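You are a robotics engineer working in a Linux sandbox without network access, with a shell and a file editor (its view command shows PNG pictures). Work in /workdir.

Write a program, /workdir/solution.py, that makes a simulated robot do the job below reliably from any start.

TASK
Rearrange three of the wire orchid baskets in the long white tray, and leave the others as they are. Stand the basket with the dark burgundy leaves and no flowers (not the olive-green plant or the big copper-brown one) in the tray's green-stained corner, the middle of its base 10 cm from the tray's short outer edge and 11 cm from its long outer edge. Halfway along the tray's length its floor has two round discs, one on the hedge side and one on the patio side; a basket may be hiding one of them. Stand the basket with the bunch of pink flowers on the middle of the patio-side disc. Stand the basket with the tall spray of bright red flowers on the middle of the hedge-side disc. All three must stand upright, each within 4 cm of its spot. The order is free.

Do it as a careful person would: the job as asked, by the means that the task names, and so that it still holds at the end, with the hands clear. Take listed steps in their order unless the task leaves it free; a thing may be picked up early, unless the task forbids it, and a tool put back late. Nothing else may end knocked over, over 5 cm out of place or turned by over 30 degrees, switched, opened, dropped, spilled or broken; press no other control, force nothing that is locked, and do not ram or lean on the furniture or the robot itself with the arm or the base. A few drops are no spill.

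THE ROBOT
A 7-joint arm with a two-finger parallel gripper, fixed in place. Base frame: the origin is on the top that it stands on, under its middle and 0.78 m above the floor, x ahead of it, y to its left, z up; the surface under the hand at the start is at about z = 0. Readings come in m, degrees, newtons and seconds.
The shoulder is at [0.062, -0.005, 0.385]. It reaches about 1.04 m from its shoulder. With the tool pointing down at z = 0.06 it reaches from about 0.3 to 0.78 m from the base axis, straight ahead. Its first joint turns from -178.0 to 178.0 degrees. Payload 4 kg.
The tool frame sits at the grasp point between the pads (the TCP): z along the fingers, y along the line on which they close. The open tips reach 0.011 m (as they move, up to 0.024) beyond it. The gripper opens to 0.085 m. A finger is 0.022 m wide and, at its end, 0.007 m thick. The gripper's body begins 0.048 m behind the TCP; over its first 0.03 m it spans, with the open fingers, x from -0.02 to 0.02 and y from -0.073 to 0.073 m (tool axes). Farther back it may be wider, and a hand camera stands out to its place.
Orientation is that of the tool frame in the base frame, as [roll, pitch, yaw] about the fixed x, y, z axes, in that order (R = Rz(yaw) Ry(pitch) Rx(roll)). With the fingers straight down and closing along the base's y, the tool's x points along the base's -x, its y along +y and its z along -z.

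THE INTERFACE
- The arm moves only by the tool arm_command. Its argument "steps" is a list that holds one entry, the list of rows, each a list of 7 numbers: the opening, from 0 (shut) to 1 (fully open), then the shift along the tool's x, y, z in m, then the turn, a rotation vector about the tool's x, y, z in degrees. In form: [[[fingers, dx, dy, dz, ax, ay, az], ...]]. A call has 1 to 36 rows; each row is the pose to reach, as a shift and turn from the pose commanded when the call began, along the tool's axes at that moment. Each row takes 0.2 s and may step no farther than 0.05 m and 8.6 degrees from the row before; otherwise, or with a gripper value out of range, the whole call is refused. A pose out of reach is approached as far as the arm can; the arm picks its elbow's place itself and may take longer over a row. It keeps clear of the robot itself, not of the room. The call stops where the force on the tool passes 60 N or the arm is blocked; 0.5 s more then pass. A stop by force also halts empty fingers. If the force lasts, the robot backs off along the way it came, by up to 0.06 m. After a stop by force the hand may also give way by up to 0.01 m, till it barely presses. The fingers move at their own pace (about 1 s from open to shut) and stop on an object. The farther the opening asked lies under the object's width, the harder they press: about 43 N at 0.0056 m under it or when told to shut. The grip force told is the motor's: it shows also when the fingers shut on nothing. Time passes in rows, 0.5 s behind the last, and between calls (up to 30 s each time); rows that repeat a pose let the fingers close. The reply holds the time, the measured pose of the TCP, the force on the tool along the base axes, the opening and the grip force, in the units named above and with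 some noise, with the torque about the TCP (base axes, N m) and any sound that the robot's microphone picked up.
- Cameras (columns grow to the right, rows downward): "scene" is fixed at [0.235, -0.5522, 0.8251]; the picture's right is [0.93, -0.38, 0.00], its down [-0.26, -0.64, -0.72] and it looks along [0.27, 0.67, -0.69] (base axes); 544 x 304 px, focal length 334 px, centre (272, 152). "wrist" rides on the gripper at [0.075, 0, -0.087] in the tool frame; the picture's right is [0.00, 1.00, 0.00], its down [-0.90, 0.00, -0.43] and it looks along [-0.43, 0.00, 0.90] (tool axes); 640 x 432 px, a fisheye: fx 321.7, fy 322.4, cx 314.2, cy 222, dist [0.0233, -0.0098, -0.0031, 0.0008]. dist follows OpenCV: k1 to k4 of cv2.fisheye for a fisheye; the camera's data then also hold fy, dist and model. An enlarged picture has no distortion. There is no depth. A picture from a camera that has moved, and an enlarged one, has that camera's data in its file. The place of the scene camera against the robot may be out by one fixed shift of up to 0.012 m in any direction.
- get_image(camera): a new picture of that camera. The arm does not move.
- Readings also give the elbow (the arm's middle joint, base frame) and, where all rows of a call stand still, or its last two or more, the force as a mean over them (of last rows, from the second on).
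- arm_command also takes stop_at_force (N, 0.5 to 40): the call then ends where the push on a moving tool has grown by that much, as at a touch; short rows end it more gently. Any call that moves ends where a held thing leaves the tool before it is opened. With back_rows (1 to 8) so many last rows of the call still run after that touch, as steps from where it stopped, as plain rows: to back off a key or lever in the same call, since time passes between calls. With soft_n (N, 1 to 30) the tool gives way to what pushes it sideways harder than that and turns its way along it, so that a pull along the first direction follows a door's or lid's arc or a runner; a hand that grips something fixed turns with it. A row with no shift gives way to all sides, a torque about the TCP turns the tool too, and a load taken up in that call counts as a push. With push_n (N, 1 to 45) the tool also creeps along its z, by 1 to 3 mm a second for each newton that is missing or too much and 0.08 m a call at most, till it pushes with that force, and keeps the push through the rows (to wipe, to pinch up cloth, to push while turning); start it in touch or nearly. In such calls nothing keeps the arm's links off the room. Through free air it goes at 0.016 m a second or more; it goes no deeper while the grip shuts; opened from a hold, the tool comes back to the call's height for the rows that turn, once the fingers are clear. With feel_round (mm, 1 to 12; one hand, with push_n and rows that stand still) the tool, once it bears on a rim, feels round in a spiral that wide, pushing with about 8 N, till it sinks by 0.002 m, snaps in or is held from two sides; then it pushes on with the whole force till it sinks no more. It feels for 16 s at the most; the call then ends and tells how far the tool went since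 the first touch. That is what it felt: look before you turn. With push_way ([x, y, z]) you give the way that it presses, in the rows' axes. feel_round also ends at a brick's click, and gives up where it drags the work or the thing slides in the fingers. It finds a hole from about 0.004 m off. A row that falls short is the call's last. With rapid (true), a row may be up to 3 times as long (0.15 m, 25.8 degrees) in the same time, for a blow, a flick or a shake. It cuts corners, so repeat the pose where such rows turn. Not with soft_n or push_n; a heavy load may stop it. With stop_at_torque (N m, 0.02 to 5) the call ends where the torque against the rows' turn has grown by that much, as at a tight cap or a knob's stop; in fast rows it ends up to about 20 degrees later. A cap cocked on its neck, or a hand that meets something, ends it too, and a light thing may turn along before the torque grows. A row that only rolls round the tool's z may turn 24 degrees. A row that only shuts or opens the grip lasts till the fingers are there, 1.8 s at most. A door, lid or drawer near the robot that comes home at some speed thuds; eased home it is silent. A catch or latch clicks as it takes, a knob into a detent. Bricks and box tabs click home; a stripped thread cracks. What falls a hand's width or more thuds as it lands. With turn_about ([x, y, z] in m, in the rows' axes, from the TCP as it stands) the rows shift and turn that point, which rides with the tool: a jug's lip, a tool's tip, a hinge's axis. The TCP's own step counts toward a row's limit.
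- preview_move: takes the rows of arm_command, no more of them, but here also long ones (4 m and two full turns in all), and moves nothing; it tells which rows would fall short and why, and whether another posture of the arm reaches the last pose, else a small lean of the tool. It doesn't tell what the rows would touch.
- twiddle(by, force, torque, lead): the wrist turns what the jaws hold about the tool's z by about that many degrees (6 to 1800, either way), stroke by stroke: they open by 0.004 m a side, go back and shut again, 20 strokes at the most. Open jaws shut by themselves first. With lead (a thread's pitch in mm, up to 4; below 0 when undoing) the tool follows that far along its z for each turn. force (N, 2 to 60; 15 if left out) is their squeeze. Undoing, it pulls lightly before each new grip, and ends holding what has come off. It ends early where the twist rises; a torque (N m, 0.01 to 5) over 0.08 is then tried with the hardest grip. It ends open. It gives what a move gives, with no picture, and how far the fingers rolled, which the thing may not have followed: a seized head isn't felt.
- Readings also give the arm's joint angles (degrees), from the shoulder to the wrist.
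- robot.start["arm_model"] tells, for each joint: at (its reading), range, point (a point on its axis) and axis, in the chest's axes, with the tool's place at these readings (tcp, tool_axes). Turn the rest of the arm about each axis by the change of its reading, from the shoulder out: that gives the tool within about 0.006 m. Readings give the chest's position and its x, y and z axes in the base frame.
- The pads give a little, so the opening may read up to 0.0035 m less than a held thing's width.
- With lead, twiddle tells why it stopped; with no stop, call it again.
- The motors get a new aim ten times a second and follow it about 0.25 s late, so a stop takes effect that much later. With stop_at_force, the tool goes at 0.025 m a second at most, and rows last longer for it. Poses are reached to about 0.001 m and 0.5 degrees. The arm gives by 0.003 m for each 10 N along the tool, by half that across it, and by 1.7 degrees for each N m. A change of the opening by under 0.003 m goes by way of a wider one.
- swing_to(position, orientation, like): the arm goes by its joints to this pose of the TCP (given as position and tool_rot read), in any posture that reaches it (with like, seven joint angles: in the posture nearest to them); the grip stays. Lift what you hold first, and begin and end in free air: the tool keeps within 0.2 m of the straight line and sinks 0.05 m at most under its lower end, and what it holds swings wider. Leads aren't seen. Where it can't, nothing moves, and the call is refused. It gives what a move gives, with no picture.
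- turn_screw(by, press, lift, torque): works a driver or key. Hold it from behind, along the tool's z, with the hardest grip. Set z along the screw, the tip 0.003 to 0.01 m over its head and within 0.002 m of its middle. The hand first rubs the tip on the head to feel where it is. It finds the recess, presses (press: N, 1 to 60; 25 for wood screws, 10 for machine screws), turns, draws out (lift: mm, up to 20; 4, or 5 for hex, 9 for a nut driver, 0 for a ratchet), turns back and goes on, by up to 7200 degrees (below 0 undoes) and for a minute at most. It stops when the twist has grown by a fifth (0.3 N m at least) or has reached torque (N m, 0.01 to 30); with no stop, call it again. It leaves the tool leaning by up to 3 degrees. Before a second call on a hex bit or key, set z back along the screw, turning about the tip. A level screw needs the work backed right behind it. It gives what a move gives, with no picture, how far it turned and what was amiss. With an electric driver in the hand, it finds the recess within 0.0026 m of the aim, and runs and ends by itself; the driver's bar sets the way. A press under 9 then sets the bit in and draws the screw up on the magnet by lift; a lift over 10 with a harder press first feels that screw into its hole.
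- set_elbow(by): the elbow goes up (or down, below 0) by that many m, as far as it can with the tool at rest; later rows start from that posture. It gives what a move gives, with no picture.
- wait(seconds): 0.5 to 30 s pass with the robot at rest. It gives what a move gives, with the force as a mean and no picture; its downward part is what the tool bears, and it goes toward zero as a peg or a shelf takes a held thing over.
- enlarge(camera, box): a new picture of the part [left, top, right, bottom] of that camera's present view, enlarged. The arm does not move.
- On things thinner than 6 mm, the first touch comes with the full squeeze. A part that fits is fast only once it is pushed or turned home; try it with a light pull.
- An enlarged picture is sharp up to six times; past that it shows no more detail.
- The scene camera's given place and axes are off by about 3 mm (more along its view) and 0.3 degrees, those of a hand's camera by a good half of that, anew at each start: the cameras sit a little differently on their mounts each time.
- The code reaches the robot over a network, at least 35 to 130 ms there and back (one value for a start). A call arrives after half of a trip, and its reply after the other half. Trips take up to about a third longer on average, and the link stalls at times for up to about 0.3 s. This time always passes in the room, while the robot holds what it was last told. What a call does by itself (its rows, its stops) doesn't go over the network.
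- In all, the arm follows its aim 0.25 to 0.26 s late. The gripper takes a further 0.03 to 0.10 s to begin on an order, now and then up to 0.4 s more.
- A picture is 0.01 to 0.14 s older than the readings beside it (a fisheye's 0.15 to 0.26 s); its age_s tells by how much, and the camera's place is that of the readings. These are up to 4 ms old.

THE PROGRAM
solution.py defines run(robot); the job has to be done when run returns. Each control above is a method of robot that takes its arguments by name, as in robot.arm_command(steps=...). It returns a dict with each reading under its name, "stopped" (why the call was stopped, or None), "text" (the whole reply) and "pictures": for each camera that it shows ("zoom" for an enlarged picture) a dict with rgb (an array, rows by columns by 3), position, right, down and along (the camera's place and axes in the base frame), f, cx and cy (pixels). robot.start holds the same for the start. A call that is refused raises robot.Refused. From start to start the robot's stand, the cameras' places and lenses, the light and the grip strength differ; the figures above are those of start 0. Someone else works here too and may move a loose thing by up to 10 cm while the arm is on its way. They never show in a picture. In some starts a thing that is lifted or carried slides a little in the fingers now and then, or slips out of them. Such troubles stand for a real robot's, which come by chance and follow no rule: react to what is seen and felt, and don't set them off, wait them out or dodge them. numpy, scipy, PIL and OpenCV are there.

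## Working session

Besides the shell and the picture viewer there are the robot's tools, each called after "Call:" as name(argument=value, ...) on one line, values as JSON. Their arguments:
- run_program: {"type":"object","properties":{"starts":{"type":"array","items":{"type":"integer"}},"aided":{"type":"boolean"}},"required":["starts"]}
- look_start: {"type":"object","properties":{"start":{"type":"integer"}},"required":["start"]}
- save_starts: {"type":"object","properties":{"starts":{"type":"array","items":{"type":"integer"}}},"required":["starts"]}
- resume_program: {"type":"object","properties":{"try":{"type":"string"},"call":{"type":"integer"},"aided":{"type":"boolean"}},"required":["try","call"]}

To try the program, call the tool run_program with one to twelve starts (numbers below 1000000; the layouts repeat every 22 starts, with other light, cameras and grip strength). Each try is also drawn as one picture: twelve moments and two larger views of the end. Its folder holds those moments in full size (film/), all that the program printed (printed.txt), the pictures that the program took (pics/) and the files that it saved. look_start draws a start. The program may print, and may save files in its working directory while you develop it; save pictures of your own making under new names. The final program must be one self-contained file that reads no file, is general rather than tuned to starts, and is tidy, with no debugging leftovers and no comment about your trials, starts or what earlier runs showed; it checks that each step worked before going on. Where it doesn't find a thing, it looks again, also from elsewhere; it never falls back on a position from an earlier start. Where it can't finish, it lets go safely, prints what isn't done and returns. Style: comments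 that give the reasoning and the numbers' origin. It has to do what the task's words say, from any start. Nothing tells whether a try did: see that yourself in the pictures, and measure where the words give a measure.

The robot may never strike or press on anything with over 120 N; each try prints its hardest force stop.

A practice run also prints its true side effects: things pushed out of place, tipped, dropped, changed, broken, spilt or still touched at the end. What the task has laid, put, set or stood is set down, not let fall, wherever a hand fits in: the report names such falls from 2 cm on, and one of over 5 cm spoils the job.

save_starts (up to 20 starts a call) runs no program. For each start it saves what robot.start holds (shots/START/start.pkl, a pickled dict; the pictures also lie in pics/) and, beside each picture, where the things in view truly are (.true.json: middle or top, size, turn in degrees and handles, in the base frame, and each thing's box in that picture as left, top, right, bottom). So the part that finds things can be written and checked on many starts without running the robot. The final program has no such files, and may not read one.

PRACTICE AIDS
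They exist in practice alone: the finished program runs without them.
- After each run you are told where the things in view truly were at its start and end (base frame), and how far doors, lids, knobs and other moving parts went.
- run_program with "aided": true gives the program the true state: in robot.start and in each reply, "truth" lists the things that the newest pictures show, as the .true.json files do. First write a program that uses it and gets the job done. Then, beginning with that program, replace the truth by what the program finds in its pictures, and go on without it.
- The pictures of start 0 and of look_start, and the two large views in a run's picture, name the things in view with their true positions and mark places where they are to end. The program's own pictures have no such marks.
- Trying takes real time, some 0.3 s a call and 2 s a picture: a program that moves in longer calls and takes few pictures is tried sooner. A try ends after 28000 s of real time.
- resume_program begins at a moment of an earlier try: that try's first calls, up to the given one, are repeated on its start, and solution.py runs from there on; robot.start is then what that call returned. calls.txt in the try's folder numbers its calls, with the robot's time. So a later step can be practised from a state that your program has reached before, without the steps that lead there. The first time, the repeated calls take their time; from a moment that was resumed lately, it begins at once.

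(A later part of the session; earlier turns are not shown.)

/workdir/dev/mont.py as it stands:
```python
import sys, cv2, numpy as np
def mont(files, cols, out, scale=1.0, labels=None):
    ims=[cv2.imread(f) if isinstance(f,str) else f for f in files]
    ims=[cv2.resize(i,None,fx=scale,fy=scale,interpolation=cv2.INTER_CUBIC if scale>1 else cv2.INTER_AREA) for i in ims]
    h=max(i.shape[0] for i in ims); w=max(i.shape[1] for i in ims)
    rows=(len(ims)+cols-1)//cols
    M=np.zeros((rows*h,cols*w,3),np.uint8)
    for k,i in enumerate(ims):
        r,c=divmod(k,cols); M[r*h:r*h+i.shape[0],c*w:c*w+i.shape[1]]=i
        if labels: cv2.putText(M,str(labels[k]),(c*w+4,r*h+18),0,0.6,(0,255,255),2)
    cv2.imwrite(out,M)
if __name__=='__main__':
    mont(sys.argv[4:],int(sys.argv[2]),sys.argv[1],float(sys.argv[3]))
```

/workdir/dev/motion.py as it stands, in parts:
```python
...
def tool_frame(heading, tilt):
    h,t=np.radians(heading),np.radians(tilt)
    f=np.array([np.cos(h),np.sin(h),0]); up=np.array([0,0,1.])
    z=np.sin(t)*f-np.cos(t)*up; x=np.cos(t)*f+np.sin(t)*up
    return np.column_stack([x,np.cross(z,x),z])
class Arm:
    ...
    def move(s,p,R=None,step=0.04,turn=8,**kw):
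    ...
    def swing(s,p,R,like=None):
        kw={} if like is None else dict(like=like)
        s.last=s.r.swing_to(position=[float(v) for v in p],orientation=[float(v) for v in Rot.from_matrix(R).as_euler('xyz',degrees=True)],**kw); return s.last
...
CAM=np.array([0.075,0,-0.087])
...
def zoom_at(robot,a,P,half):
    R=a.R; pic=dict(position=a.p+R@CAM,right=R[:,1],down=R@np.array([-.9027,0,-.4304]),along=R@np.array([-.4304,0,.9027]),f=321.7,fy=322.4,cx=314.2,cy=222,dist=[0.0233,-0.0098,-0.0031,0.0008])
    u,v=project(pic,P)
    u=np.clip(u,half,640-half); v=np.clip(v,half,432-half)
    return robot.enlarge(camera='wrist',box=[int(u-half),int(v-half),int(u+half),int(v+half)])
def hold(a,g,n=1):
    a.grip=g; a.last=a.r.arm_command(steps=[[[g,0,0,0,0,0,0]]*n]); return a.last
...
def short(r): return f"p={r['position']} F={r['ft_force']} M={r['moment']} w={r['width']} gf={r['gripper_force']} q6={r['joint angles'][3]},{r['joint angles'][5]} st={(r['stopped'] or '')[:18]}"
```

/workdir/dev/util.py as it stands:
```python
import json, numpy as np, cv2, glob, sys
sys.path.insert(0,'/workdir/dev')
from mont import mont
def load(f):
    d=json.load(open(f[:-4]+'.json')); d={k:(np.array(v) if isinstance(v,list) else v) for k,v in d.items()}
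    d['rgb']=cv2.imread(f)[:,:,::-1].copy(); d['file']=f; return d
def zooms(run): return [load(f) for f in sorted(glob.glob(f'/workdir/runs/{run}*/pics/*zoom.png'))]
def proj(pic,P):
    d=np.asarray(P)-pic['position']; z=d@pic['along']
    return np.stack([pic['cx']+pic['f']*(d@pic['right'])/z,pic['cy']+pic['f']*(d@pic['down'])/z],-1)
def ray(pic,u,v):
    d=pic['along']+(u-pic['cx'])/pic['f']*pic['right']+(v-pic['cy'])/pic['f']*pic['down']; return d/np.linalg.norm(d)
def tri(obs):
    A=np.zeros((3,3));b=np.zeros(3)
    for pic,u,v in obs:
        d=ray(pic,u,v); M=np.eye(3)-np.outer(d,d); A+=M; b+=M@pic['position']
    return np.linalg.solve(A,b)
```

```bash
cd /workdir && cat runs/010_start0/printed.txt; P=runs/010_start0/pics; F=($P/*zoom.png); python3 dev/mont.py dev/a.png 3 0.8 ${F[@]}
```

```text
TEST 50 0.0226 0.0
down p=[0.8976, 0.0745, 0.2293] F=[0.7, -0.1, 0.8] M=[-0.01, 0.0, 0.0] w=0.0682 gf=0.0 q6=32.1,54.7 st=
     basket [0.896, 0.111, 0.134] y-127.0 t0 z0.004 [[0.91, 0.094, 0.228]] | orchid [0.896, 0.123, 0.149] y-127.0 t0 z0.007 
shut p=[0.8976, 0.0746, 0.2307] F=[-0.5, 0.7, 3.0] M=[0.0, 0.02, -0.02] w=0.0461 gf=42.5 q6=32.5,54.4 st=
     basket [0.897, 0.111, 0.134] y-127.0 t1 z0.004 [[0.912, 0.093, 0.228]] | orchid [0.897, 0.122, 0.149] y-127.0 t1 z0.007 
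up p=[0.8968, 0.075, 0.2541] F=[-0.6, 0.1, -3.6] M=[-0.14, -0.03, 0.01] w=0.0461 gf=42.0 q6=32.6,55.3 st=
     basket [0.896, 0.111, 0.157] y-128.0 t1 z0.027 [[0.912, 0.093, 0.251]] | orchid [0.897, 0.122, 0.172] y-127.0 t1 z0.03 
     basket [0.896, 0.108, 0.157] y-127.0 t1 z0.026 [[0.912, 0.091, 0.251]] | orchid [0.897, 0.12, 0.172] y-127.0 t1 z0.029 
set p=[0.8976, 0.0733, 0.2318] F=[0.0, -0.2, -2.2] M=[-0.05, -0.1, 0.04] w=0.0461 gf=42.3 q6=32.0,54.8 st=stopped in row 10:
     basket [0.896, 0.108, 0.135] y-127.0 t1 z0.004 [[0.912, 0.091, 0.228]] | orchid [0.897, 0.12, 0.15] y-127.0 t1 z0.007 
open p=[0.8972, 0.0738, 0.2323] F=[0.9, 0.1, 0.6] M=[0.03, 0.0, -0.03] w=0.069 gf=0.1 q6=32.3,54.6 st=
     basket [0.893, 0.108, 0.134] y-128.0 t0 z0.004 [[0.907, 0.091, 0.228]] | orchid [0.894, 0.12, 0.149] y-128.0 t0 z0.007 
     basket [0.893, 0.108, 0.134] y-128.0 t0 z0.004 [[0.907, 0.091, 0.228]] | orchid [0.894, 0.12, 0.149] y-128.0 t0 z0.007 

TEST 50 0.0 0.0
down p=[0.9075, 0.0919, 0.2297] F=[0.4, -0.2, -0.4] M=[-0.01, -0.02, 0.01] w=0.0684 gf=0.1 q6=30.7,53.1 st=
     basket [0.893, 0.108, 0.134] y-128.0 t0 z0.004 [[0.907, 0.091, 0.228]] | orchid [0.894, 0.12, 0.149] y-128.0 t0 z0.007 
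shut p=[0.9072, 0.0917, 0.2322] F=[-0.7, -0.6, 3.5] M=[-0.25, 0.29, 0.02] w=0.0364 gf=41.2 q6=30.6,53.4 st=
     basket [0.9, 0.117, 0.137] y-128.0 t5 z0.003 [[0.908, 0.092, 0.229]] | orchid [0.899, 0.127, 0.152] y-128.0 t5 z0.006 
up p=[0.9076, 0.0915, 0.254] F=[-0.3, -0.3, -3.6] M=[-0.13, 0.0, 0.01] w=0.0357 gf=37.0 q6=30.1,54.6 st=
     basket [0.903, 0.119, 0.159] y-129.0 t7 z0.023 [[0.909, 0.092, 0.252]] | orchid [0.902, 0.128, 0.175] y-128.0 t7 z0.027 
     basket [0.903, 0.117, 0.161] y-128.0 t7 z0.026 [[0.909, 0.091, 0.254]] | orchid [0.902, 0.127, 0.177] y-128.0 t7 z0.029 
set p=[0.9088, 0.0901, 0.233] F=[-0.9, 0.3, -1.4] M=[0.01, 0.07, 0.01] w=0.0357 gf=37.2 q6=28.6,54.9 st=stopped in row 10:
     basket [0.904, 0.117, 0.138] y-128.0 t7 z0.002 [[0.91, 0.091, 0.23]] | orchid [0.903, 0.127, 0.154] y-128.0 t7 z0.006 
open p=[0.909, 0.0901, 0.2317] F=[-0.3, 0.4, -0.8] M=[0.02, 0.0, 0.01] w=0.0682 gf=0.1 q6=29.4,54.0 st=
     basket [0.895, 0.106, 0.134] y-134.0 t0 z0.004 [[0.908, 0.087, 0.228]] | orchid [0.896, 0.117, 0.149] y-133.0 t0 z0.007 
     basket [0.895, 0.106, 0.134] y-134.0 t0 z0.004 [[0.908, 0.087, 0.228]] | orchid [0.896, 0.117, 0.149] y-133.0 t0 z0.007 

TEST 60 0.0 0.004
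down p=[0.9107, 0.0901, 0.2252] F=[0.3, -0.1, 0.2] M=[-0.02, 0.01, -0.01] w=0.0682 gf=0.0 q6=47.2,35.2 st=
     basket [0.895, 0.106, 0.134] y-134.0 t0 z0.004 [[0.908, 0.087, 0.228]] | orchid [0.896, 0.117, 0.149] y-133.0 t0 z0.007 
shut p=[0.9108, 0.0901, 0.2256] F=[-0.2, 0.7, -0.2] M=[-0.08, 0.09, 0.05] w=0.0364 gf=38.2 q6=46.8,35.7 st=
     basket [0.903, 0.112, 0.141] y-135.0 t6 z0.006 [[0.908, 0.087, 0.234]] | orchid [0.904, 0.123, 0.156] y-134.0 t6 z0.01 
up p=[0.9105, 0.0905, 0.2508] F=[0.7, -0.1, -4.0] M=[-0.07, 0.03, 0.04] w=0.0364 gf=37.8 q6=47.5,36.0 st=
     basket [0.904, 0.111, 0.166] y-135.0 t6 z0.031 [[0.908, 0.087, 0.259]] | orchid [0.905, 0.122, 0.181] y-134.0 t6 z0.034 
     basket [0.903, 0.112, 0.165] y-135.0 t5 z0.03 [[0.908, 0.088, 0.258]] | orchid [0.904, 0.124, 0.181] y-134.0 t5 z0.034 
set p=[0.9093, 0.0922, 0.2218] F=[-0.6, 0.5, -1.9] M=[0.02, 0.06, -0.02] w=0.0361 gf=37.1 q6=47.8,34.4 st=stopped in row 12:
     basket [0.902, 0.113, 0.137] y-135.0 t5 z0.003 [[0.907, 0.089, 0.23]] | orchid [0.903, 0.124, 0.153] y-134.0 t5 z0.006 
open p=[0.9097, 0.0912, 0.2219] F=[0.2, -0.3, -0.8] M=[-0.03, -0.01, -0.01] w=0.0684 gf=0.2 q6=47.6,34.6 st=
     basket [0.9, 0.111, 0.134] y-135.0 t0 z0.004 [[0.912, 0.092, 0.228]] | orchid [0.902, 0.123, 0.149] y-134.0 t0 z0.007 
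     basket [0.9, 0.111, 0.134] y-135.0 t0 z0.004 [[0.912, 0.092, 0.228]] | orchid [0.902, 0.123, 0.149] y-134.0 t0 z0.007 

TEST 50 0.01 0.0
down p=[0.9049, 0.0852, 0.2281] F=[0.7, -0.7, 0.0] M=[0.02, 0.0, 0.0] w=0.0684 gf=0.1 q6=43.0,41.2 st=
     basket [0.9, 0.111, 0.134] y-135.0 t0 z0.004 [[0.912, 0.092, 0.228]] | orchid [0.902, 0.123, 0.149] y-134.0 t0 z0.007 
shut p=[0.9052, 0.0846, 0.228] F=[0.7, -0.6, -0.5] M=[-0.09, -0.05, 0.01] w=0.0511 gf=32.0 q6=43.1,41.1 st=
     basket [0.896, 0.11, 0.137] y-133.0 t1 z0.007 [[0.91, 0.09, 0.231]] | orchid [0.898, 0.122, 0.152] y-132.0 t1 z0.01 
up p=[0.9054, 0.0835, 0.2534] F=[0.0, -0.5, -3.9] M=[-0.12, -0.03, -0.01] w=0.0511 gf=31.9 q6=41.8,43.6 st=
     basket [0.896, 0.11, 0.163] y-133.0 t2 z0.032 [[0.91, 0.089, 0.256]] | orchid [0.898, 0.122, 0.178] y-132.0 t2 z0.035 
     basket [0.896, 0.111, 0.161] y-133.0 t2 z0.03 [[0.91, 0.09, 0.254]] | orchid [0.898, 0.123, 0.176] y-132.0 t2 z0.033 
set p=[0.905, 0.0826, 0.2252] F=[0.7, -0.3, -3.3] M=[-0.06, -0.01, 0.01] w=0.0511 gf=32.0 q6=42.9,41.2 st=stopped in row 12:
     basket [0.895, 0.108, 0.135] y-133.0 t1 z0.004 [[0.909, 0.088, 0.228]] | orchid [0.897, 0.12, 0.15] y-132.0 t1 z0.007 
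open p=[0.9052, 0.0825, 0.2255] F=[0.2, -0.5, 0.4] M=[-0.01, -0.02, 0.01] w=0.0678 gf=0.0 q6=42.9,41.2 st=
     basket [0.895, 0.109, 0.134] y-129.0 t0 z0.004 [[0.909, 0.091, 0.228]] | orchid [0.895, 0.121, 0.149] y-127.0 t0 z0.007 
     basket [0.895, 0.109, 0.134] y-129.0 t0 z0.004 [[0.909, 0.091, 0.228]] | orchid [0.895, 0.121, 0.149] y-127.0 t0 z0.007 

TEST 45 0.0 0.004
down p=[0.9107, 0.0939, 0.226] F=[0.1, 0.7, 0.3] M=[-0.06, 0.01, -0.03] w=0.0678 gf=0.0 q6=22.6,58.9 st=
     basket [0.895, 0.109, 0.134] y-129.0 t0 z0.004 [[0.909, 0.091, 0.228]] | orchid [0.895, 0.121, 0.149] y-127.0 t0 z0.007 
shut p=[0.9103, 0.0937, 0.2282] F=[-0.9, -0.8, 3.2] M=[-0.26, 0.24, -0.03] w=0.0388 gf=41.1 q6=22.7,58.9 st=
     basket [0.895, 0.109, 0.134] y-129.0 t0 z0.004 [[0.908, 0.09, 0.228]] | orchid [0.896, 0.12, 0.149] y-127.0 t0 z0.007 
up p=[0.9118, 0.0949, 0.2495] F=[0.2, -0.4, -3.1] M=[-0.17, 0.06, 0.02] w=0.0313 gf=38.7 q6=21.3,60.6 st=
     basket [0.913, 0.128, 0.158] y-129.0 t13 z0.02 [[0.913, 0.096, 0.249]] | orchid [0.912, 0.139, 0.175] y-129.0 t13 z0.024 
     basket [0.912, 0.129, 0.156] y-129.0 t12 z0.018 [[0.912, 0.097, 0.247]] | orchid [0.91, 0.14, 0.173] y-129.0 t12 z0.022 
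set p=[0.9117, 0.0971, 0.2311] F=[0.8, 0.5, -1.7] M=[-0.16, 0.08, -0.04] w=0.0313 gf=38.3 q6=22.3,59.0 st=stopped in row 8: 
     basket [0.913, 0.129, 0.139] y-129.0 t12 z0.001 [[0.913, 0.098, 0.23]] | orchid [0.911, 0.14, 0.156] y-129.0 t12 z0.005 
open p=[0.9121, 0.0969, 0.2315] F=[0.0, -0.7, 0.5] M=[0.0, -0.01, -0.01] w=0.068 gf=0.0 q6=21.9,59.2 st=
     basket [0.909, 0.121, 0.134] y-137.0 t0 z0.004 [[0.92, 0.102, 0.228]] | orchid [0.911, 0.132, 0.149] y-137.0 t0 z0.007 
     basket [0.909, 0.121, 0.134] y-137.0 t0 z0.004 [[0.92, 0.102, 0.228]] | orchid [0.911, 0.132, 0.149] y-137.0 t0 z0.007 
```

View /workdir/dev/a.png

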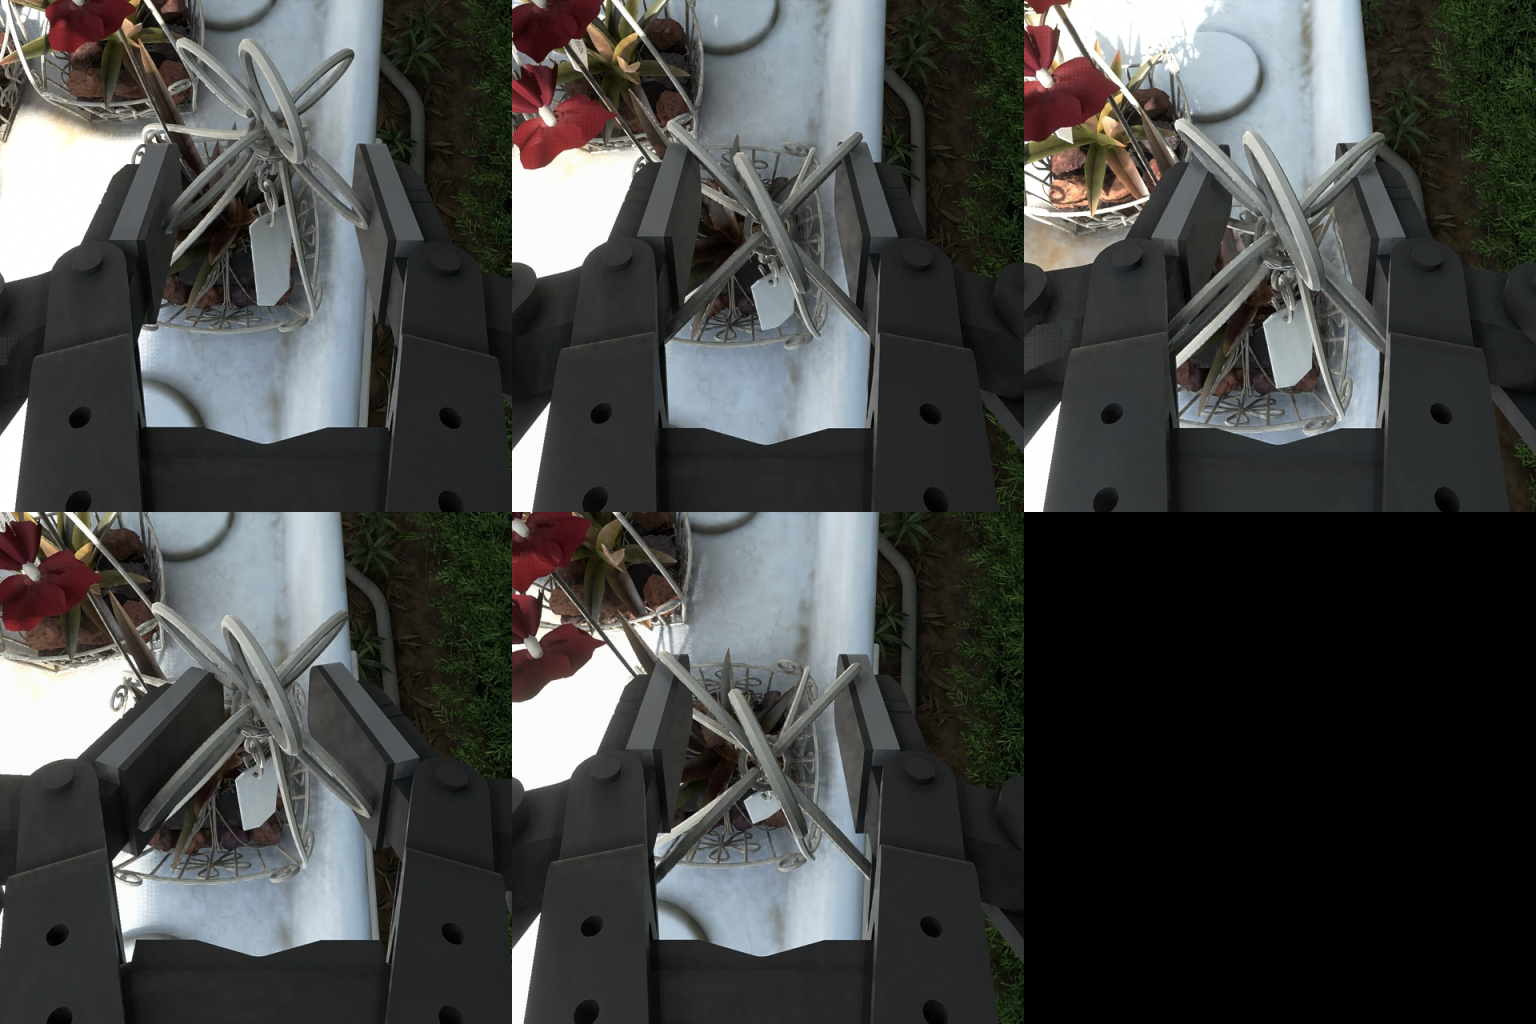

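```bash
cd /workdir/dev && cat > m2.py <<'E'
from util import *
def plane(pic,o,ex,ey,xr,yr,res,step=0.01):
    xs=np.arange(*xr,res); ys=np.arange(yr[1],yr[0],-res)
    P=o+xs[None,:,None]*ex+ys[:,None,None]*ey
    uv=proj(pic,P).astype(np.float32); im=cv2.remap(pic['rgb'][:,:,::-1].copy(),uv[...,0],uv[...,1],cv2.INTER_LINEAR)
    ov=im.copy()
    for x in np.arange(np.ceil(xr[0]/step),xr[1]/step)*step:
        u=int(round((x-xr[0])/res)); cv2.line(ov,(u,0),(u,9999),(255,255,0),1); cv2.putText(im,f'{x*100:.0f}',(u+1,10),0,0.35,(0,0,255))
    for y in np.arange(np.ceil(yr[0]/step),yr[1]/step)*step:
        v=int(round((yr[1]-y)/res)); cv2.line(ov,(0,v),(9999,v),(255,255,0),1); cv2.putText(im,f'{y*100:.0f}',(1,v-1),0,0.35,(0,0,255))
    return cv2.addWeighted(im,0.7,ov,0.3,0)
def d(h): return np.array([np.cos(np.radians(h)),np.sin(np.radians(h)),0])
up=np.array([0,0,1.])
if __name__=='__main__':
    Z=zooms('005'); Y=zooms('009')
    ims=[plane(Z[3],np.array([0.598,0.093,0.237]),d(-147),up,(-.08,.08),(-.24,.04),0.0003),
     plane(Y[1],np.array([0.839,0.023,0.228]),d(-82),up,(-.10,.06),(-.24,.04),0.0003),
     plane(Y[11],np.array([0.732,0.237,0.228]),d(-87),up,(-.08,.08),(-.24,.04),0.0003)]
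    mont(ims,3,'a.png')
    ims=[plane(Y[k],np.array([0.666,0.05,z]),d(45),d(135),(-.55,.55),(-.24,.24),0.0007,0.05) for k,z in ((23,0.012),(24,0.012))]
    mont(ims,1,'b.png')
E
python3 m2.py
```

```text
(no output)
```

View /workdir/dev/a.png

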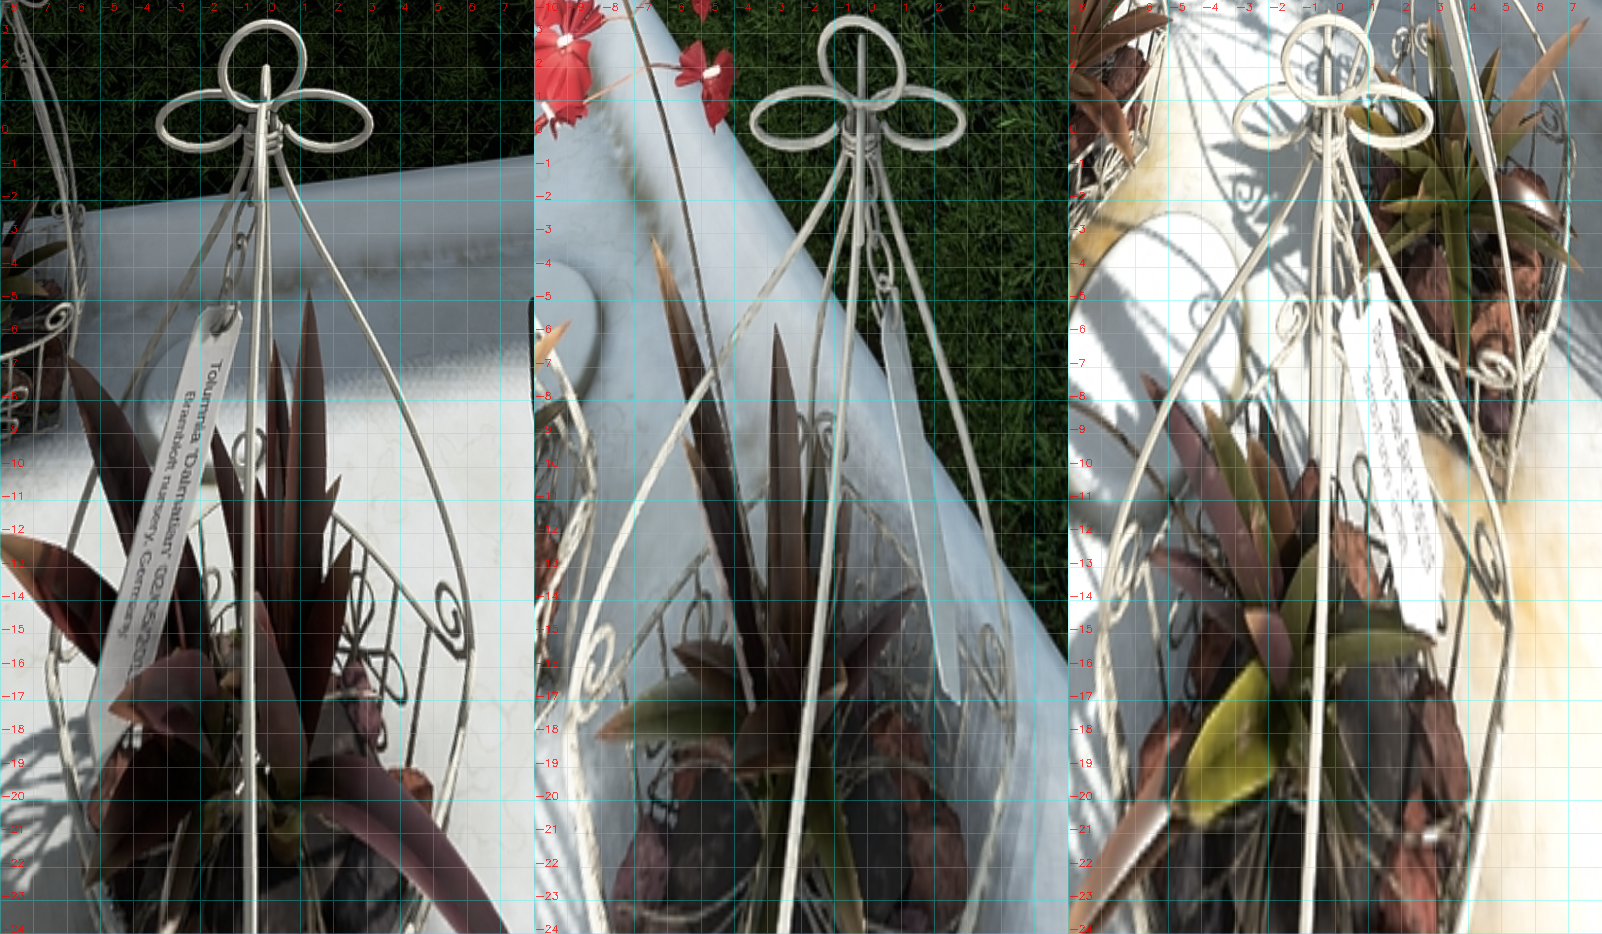

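View /workdir/dev/b.png

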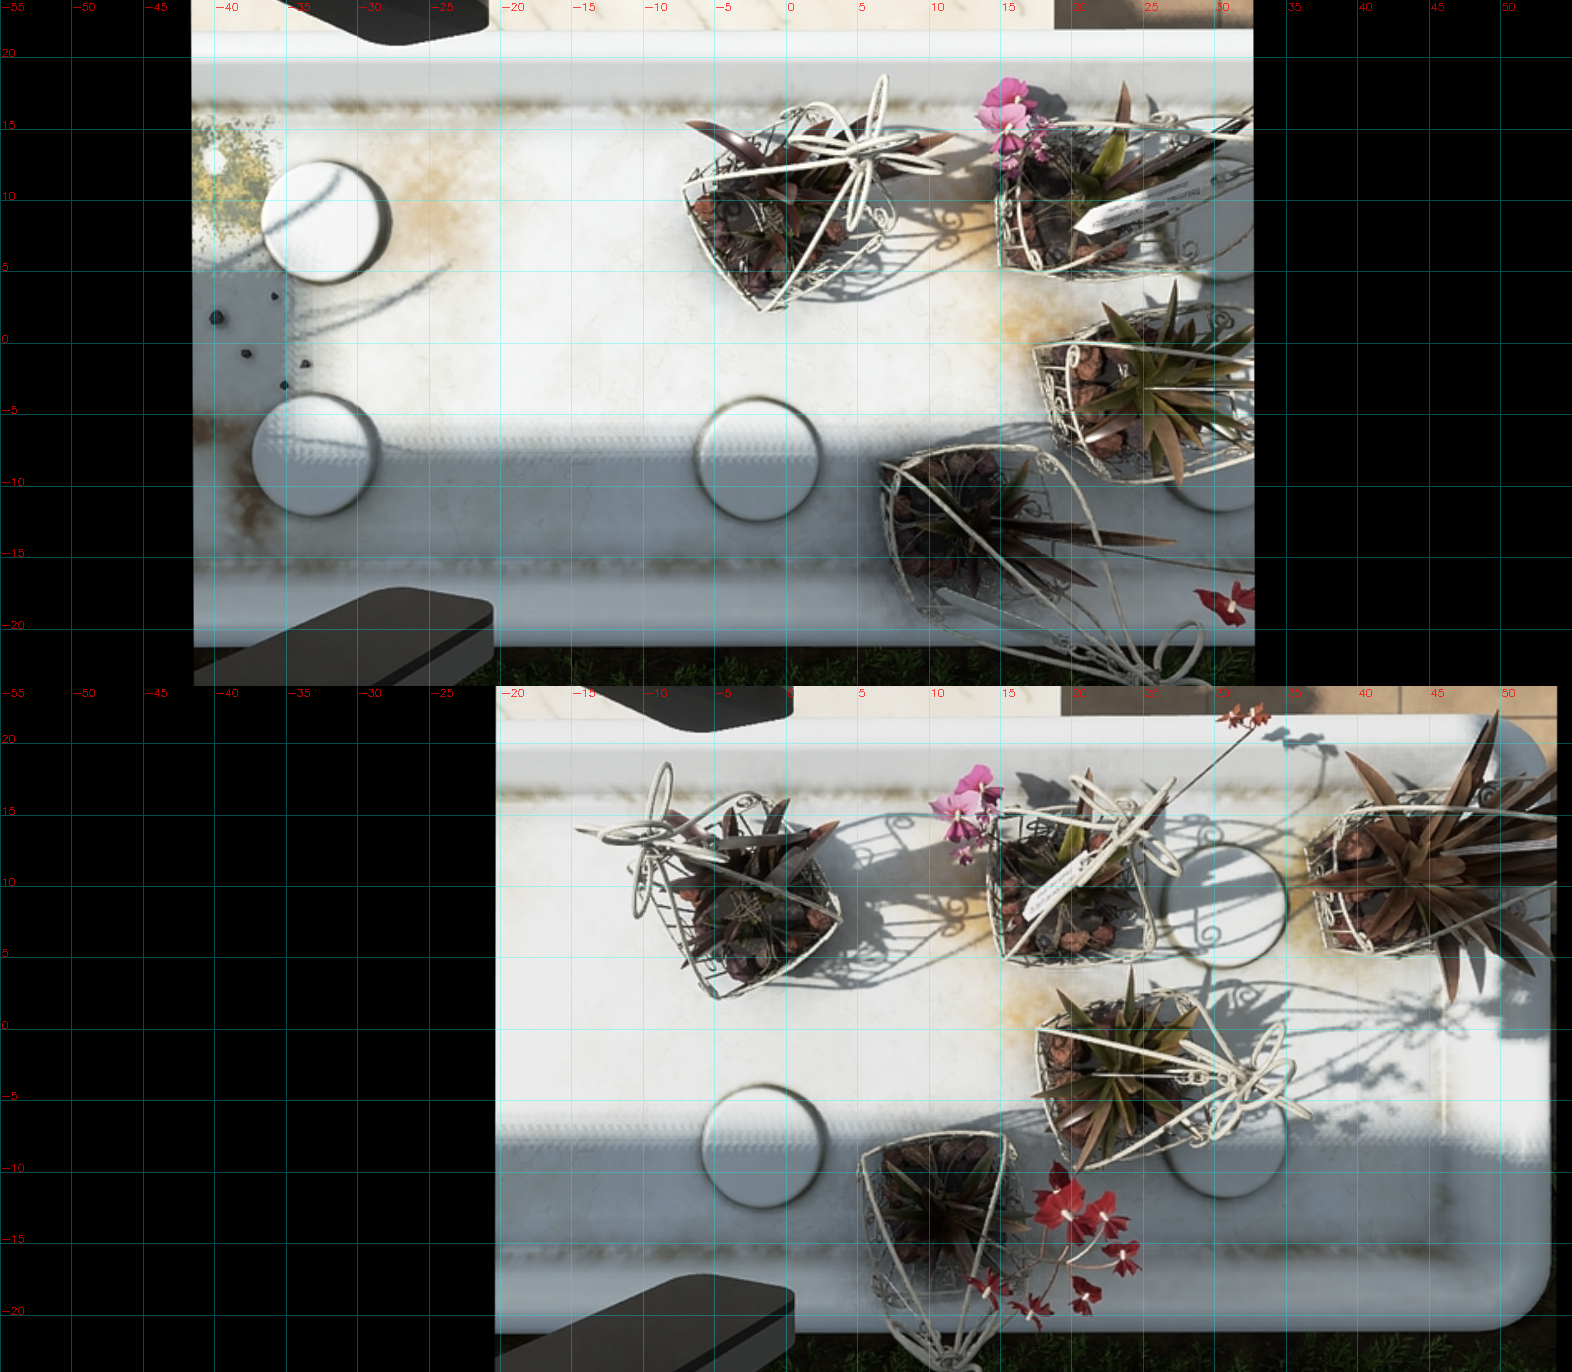

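```bash
cd /workdir && cat dev/motion.py > solution.py; cat >> solution.py <<'E'
import json
def unit(h): return np.array([np.cos(np.radians(h)),np.sin(np.radians(h)),0])
def bearing(p): return np.degrees(np.arctan2(p[1],p[0]-0.06))
def reach(p,R): return np.linalg.norm(p-R[:,2]*0.31-[0.06,0,0.385])
class W:
    T={}
    log=[]
def note(r,tag):
    if 'truth' in r:
        for t in r['truth']:
            o=W.T.get(t['name'])
            if o and 'basket' in t['name'] and tag!='held' and (np.linalg.norm(np.array(o['centre'])-t['centre'])>0.006):
                print('!! MOVED',tag,t['name'],o['centre'],o['yaw'],'->',t['centre'],t['yaw'],t['tilt'],'t',r.get('clock'))
            W.T[t['name']]=t
def snap(robot,a,P,half,tag):
    r=zoom_at(robot,a,P,half); note(r,tag); W.log.append(dict(tag=tag,T={k:v for k,v in W.T.items() if 'basket' in k or 'tray' in k},p=list(a.p))); 
    json.dump(W.log,open('log.json','w')); return r
def peek(robot,tag): note(robot.get_image(camera='scene'),tag)
def cam_pose(a,C,tilt,hd=None):
    hd=bearing(C) if hd is None else hd
    for t in range(tilt,70,5):
        R=tool_frame(hd,t); p=C-R@CAM
        if reach(p,R)<0.70: break
    return p,R
def st(name):
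    t=W.T[name]; return f"{t['centre']} y{t['yaw']} t{t['tilt']} z{t['foot_top_z'][0]} h{t['handles'][0]}"
def survey(robot,a,c,ax):
    for u in (-0.36,-0.12,0.12,0.36):
        P=c+ax*u; P[2]=0.1; d=unit(bearing(P)); C=P-d*(0.12+max(0,u)*0.4); C[2]=0.62
        p,R=cam_pose(a,C,35); a.move(p,R); snap(robot,a,P,170,'survey')
def run(robot):
    a=Arm(robot); M=robot.start['arm_model']; note(robot.start,'start')
    a.move(a.p*[1,1,0]+[0,0,0.45])
    a.swing([0.5,0,0.55],tool_frame(0,35),like=[0,10,0,80,0,55,0])
    r=robot.enlarge(camera='wrist',box=[100,0,540,380]); note(r,'over'); W.log.append(dict(tag='over',T={k:v for k,v in W.T.items() if 'basket' in k or 'tray' in k}))
    g=np.array(W.T['green tray corner']['top']); ax=unit(45); c=g+ax*0.411-unit(135)*0.086
    survey(robot,a,c,ax)
    goals={'burgundy':g,'red':c-ax*0.02-unit(135)*0.086,'rose':c-ax*0.018+unit(135)*0.078}
    for key,name,dyaw in [('burgundy','burgundy orchid basket',90 if robot.start['position'][2]*1e4%2<1 else 135),('rose','rose skirt basket',135),('red','red velvet basket',180)]:
      for attempt in range(3):
        t=W.T[name]; B=np.array(t['centre']); B[2]=0.15; d=unit(bearing(B)); s=np.array([-d[1],d[0],0])
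        print('\n==',name,dyaw,st(name))
        a.grip=1.0
        for back,side in ((0.10,0.09),(0.22,0.0),(0.10,-0.09)):
            C=B-d*back+s*side; C[2]=0.49
            p,R=cam_pose(a,C,35 if back<0.2 else 45); a.move(p,R); snap(robot,a,B,135,'close '+key)
        t=W.T[name]; K=np.array(t['handles'][0]); hd=t['yaw']+dyaw
        G=K+[0,0,0.003]-(unit(hd)*0.022 if dyaw==180 else 0)
        if dyaw==90: G=K.copy()
        for tilt in range(0 if dyaw==90 else 10,80,5):
            R=tool_frame(hd,tilt)
            if reach(G,R)<0.705 and reach(G-R[:,2]*0.09,R)<0.71: break
        op=0.8 if dyaw==180 else 1.0; a.grip=op
        p=G-R[:,2]*0.09
        a.move(p*[1,1,0]+[0,0,0.37],R); a.move(p,R); snap(robot,a,K,110,'pre '+key)
        if np.linalg.norm(np.array(W.T[name]['handles'][0])-K)>0.005: a.move(p*[1,1,0]+[0,0,0.37],R); continue
        r=a.move(G,R,step=0.01,stop_at_force=3); print('down',tilt,short(r)); snap(robot,a,K,130,'at '+key)
        if r['stopped'] or np.linalg.norm(np.array(W.T[name]['handles'][0])-K)>0.005: a.move(p,R); a.move(p*[1,1,0]+[0,0,0.37],R); continue
        r=hold(a,0.0); print('shut',short(r))
        r=a.move(a.p+[0,0,0.030-t['foot_top_z'][0]],R,step=0.01); print('up',short(r)); snap(robot,a,K-[0,0,0.05],150,'held'); print('    ',st(name))
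        turn=(-135-t['yaw']+45)%90-45 if key=='burgundy' else 0
        R2=tool_frame(hd+turn,tilt); off=Rot.from_euler('z',turn,degrees=True).apply(G-np.array(t['centre']))
        p0=a.p; p1=np.r_[(goals[key]+off)[:2],p0[2]]; n=int(np.ceil(np.linalg.norm(p1-p0)/0.1)); lost=False
        for k in range(1,n+1):
            r=a.move(p0+(p1-p0)*k/n,tool_frame(hd+turn*k/n,tilt),step=0.012); print('carry',short(r),r['stopped'] or ''); snap(robot,a,a.p-[0,0,0.05],150,'held'); print('    ',st(name))
            if r['stopped'] or r['width']<0.01: lost=True; break
        if not lost:
            r=a.move(a.p-[0,0,0.04],None,step=0.003,stop_at_force=2.5); print('set',short(r),r['stopped'][:60] if r['stopped'] else '')
        r=hold(a,op); 
        a.move(a.p-a.R[:,2]*0.09,None,step=0.02); snap(robot,a,a.p+a.R[:,2]*0.09,130,'held'); print('left',st(name),'err',(np.array(W.T[name]['centre'])-goals[key])[:2].round(3))
        a.move(a.p*[1,1,0]+[0,0,0.38])
        if np.linalg.norm((np.array(W.T[name]['centre'])-goals[key])[:2])<0.03: break
    a.grip=1.0
    survey(robot,a,c,ax)
E
```

```text
(no output)
```

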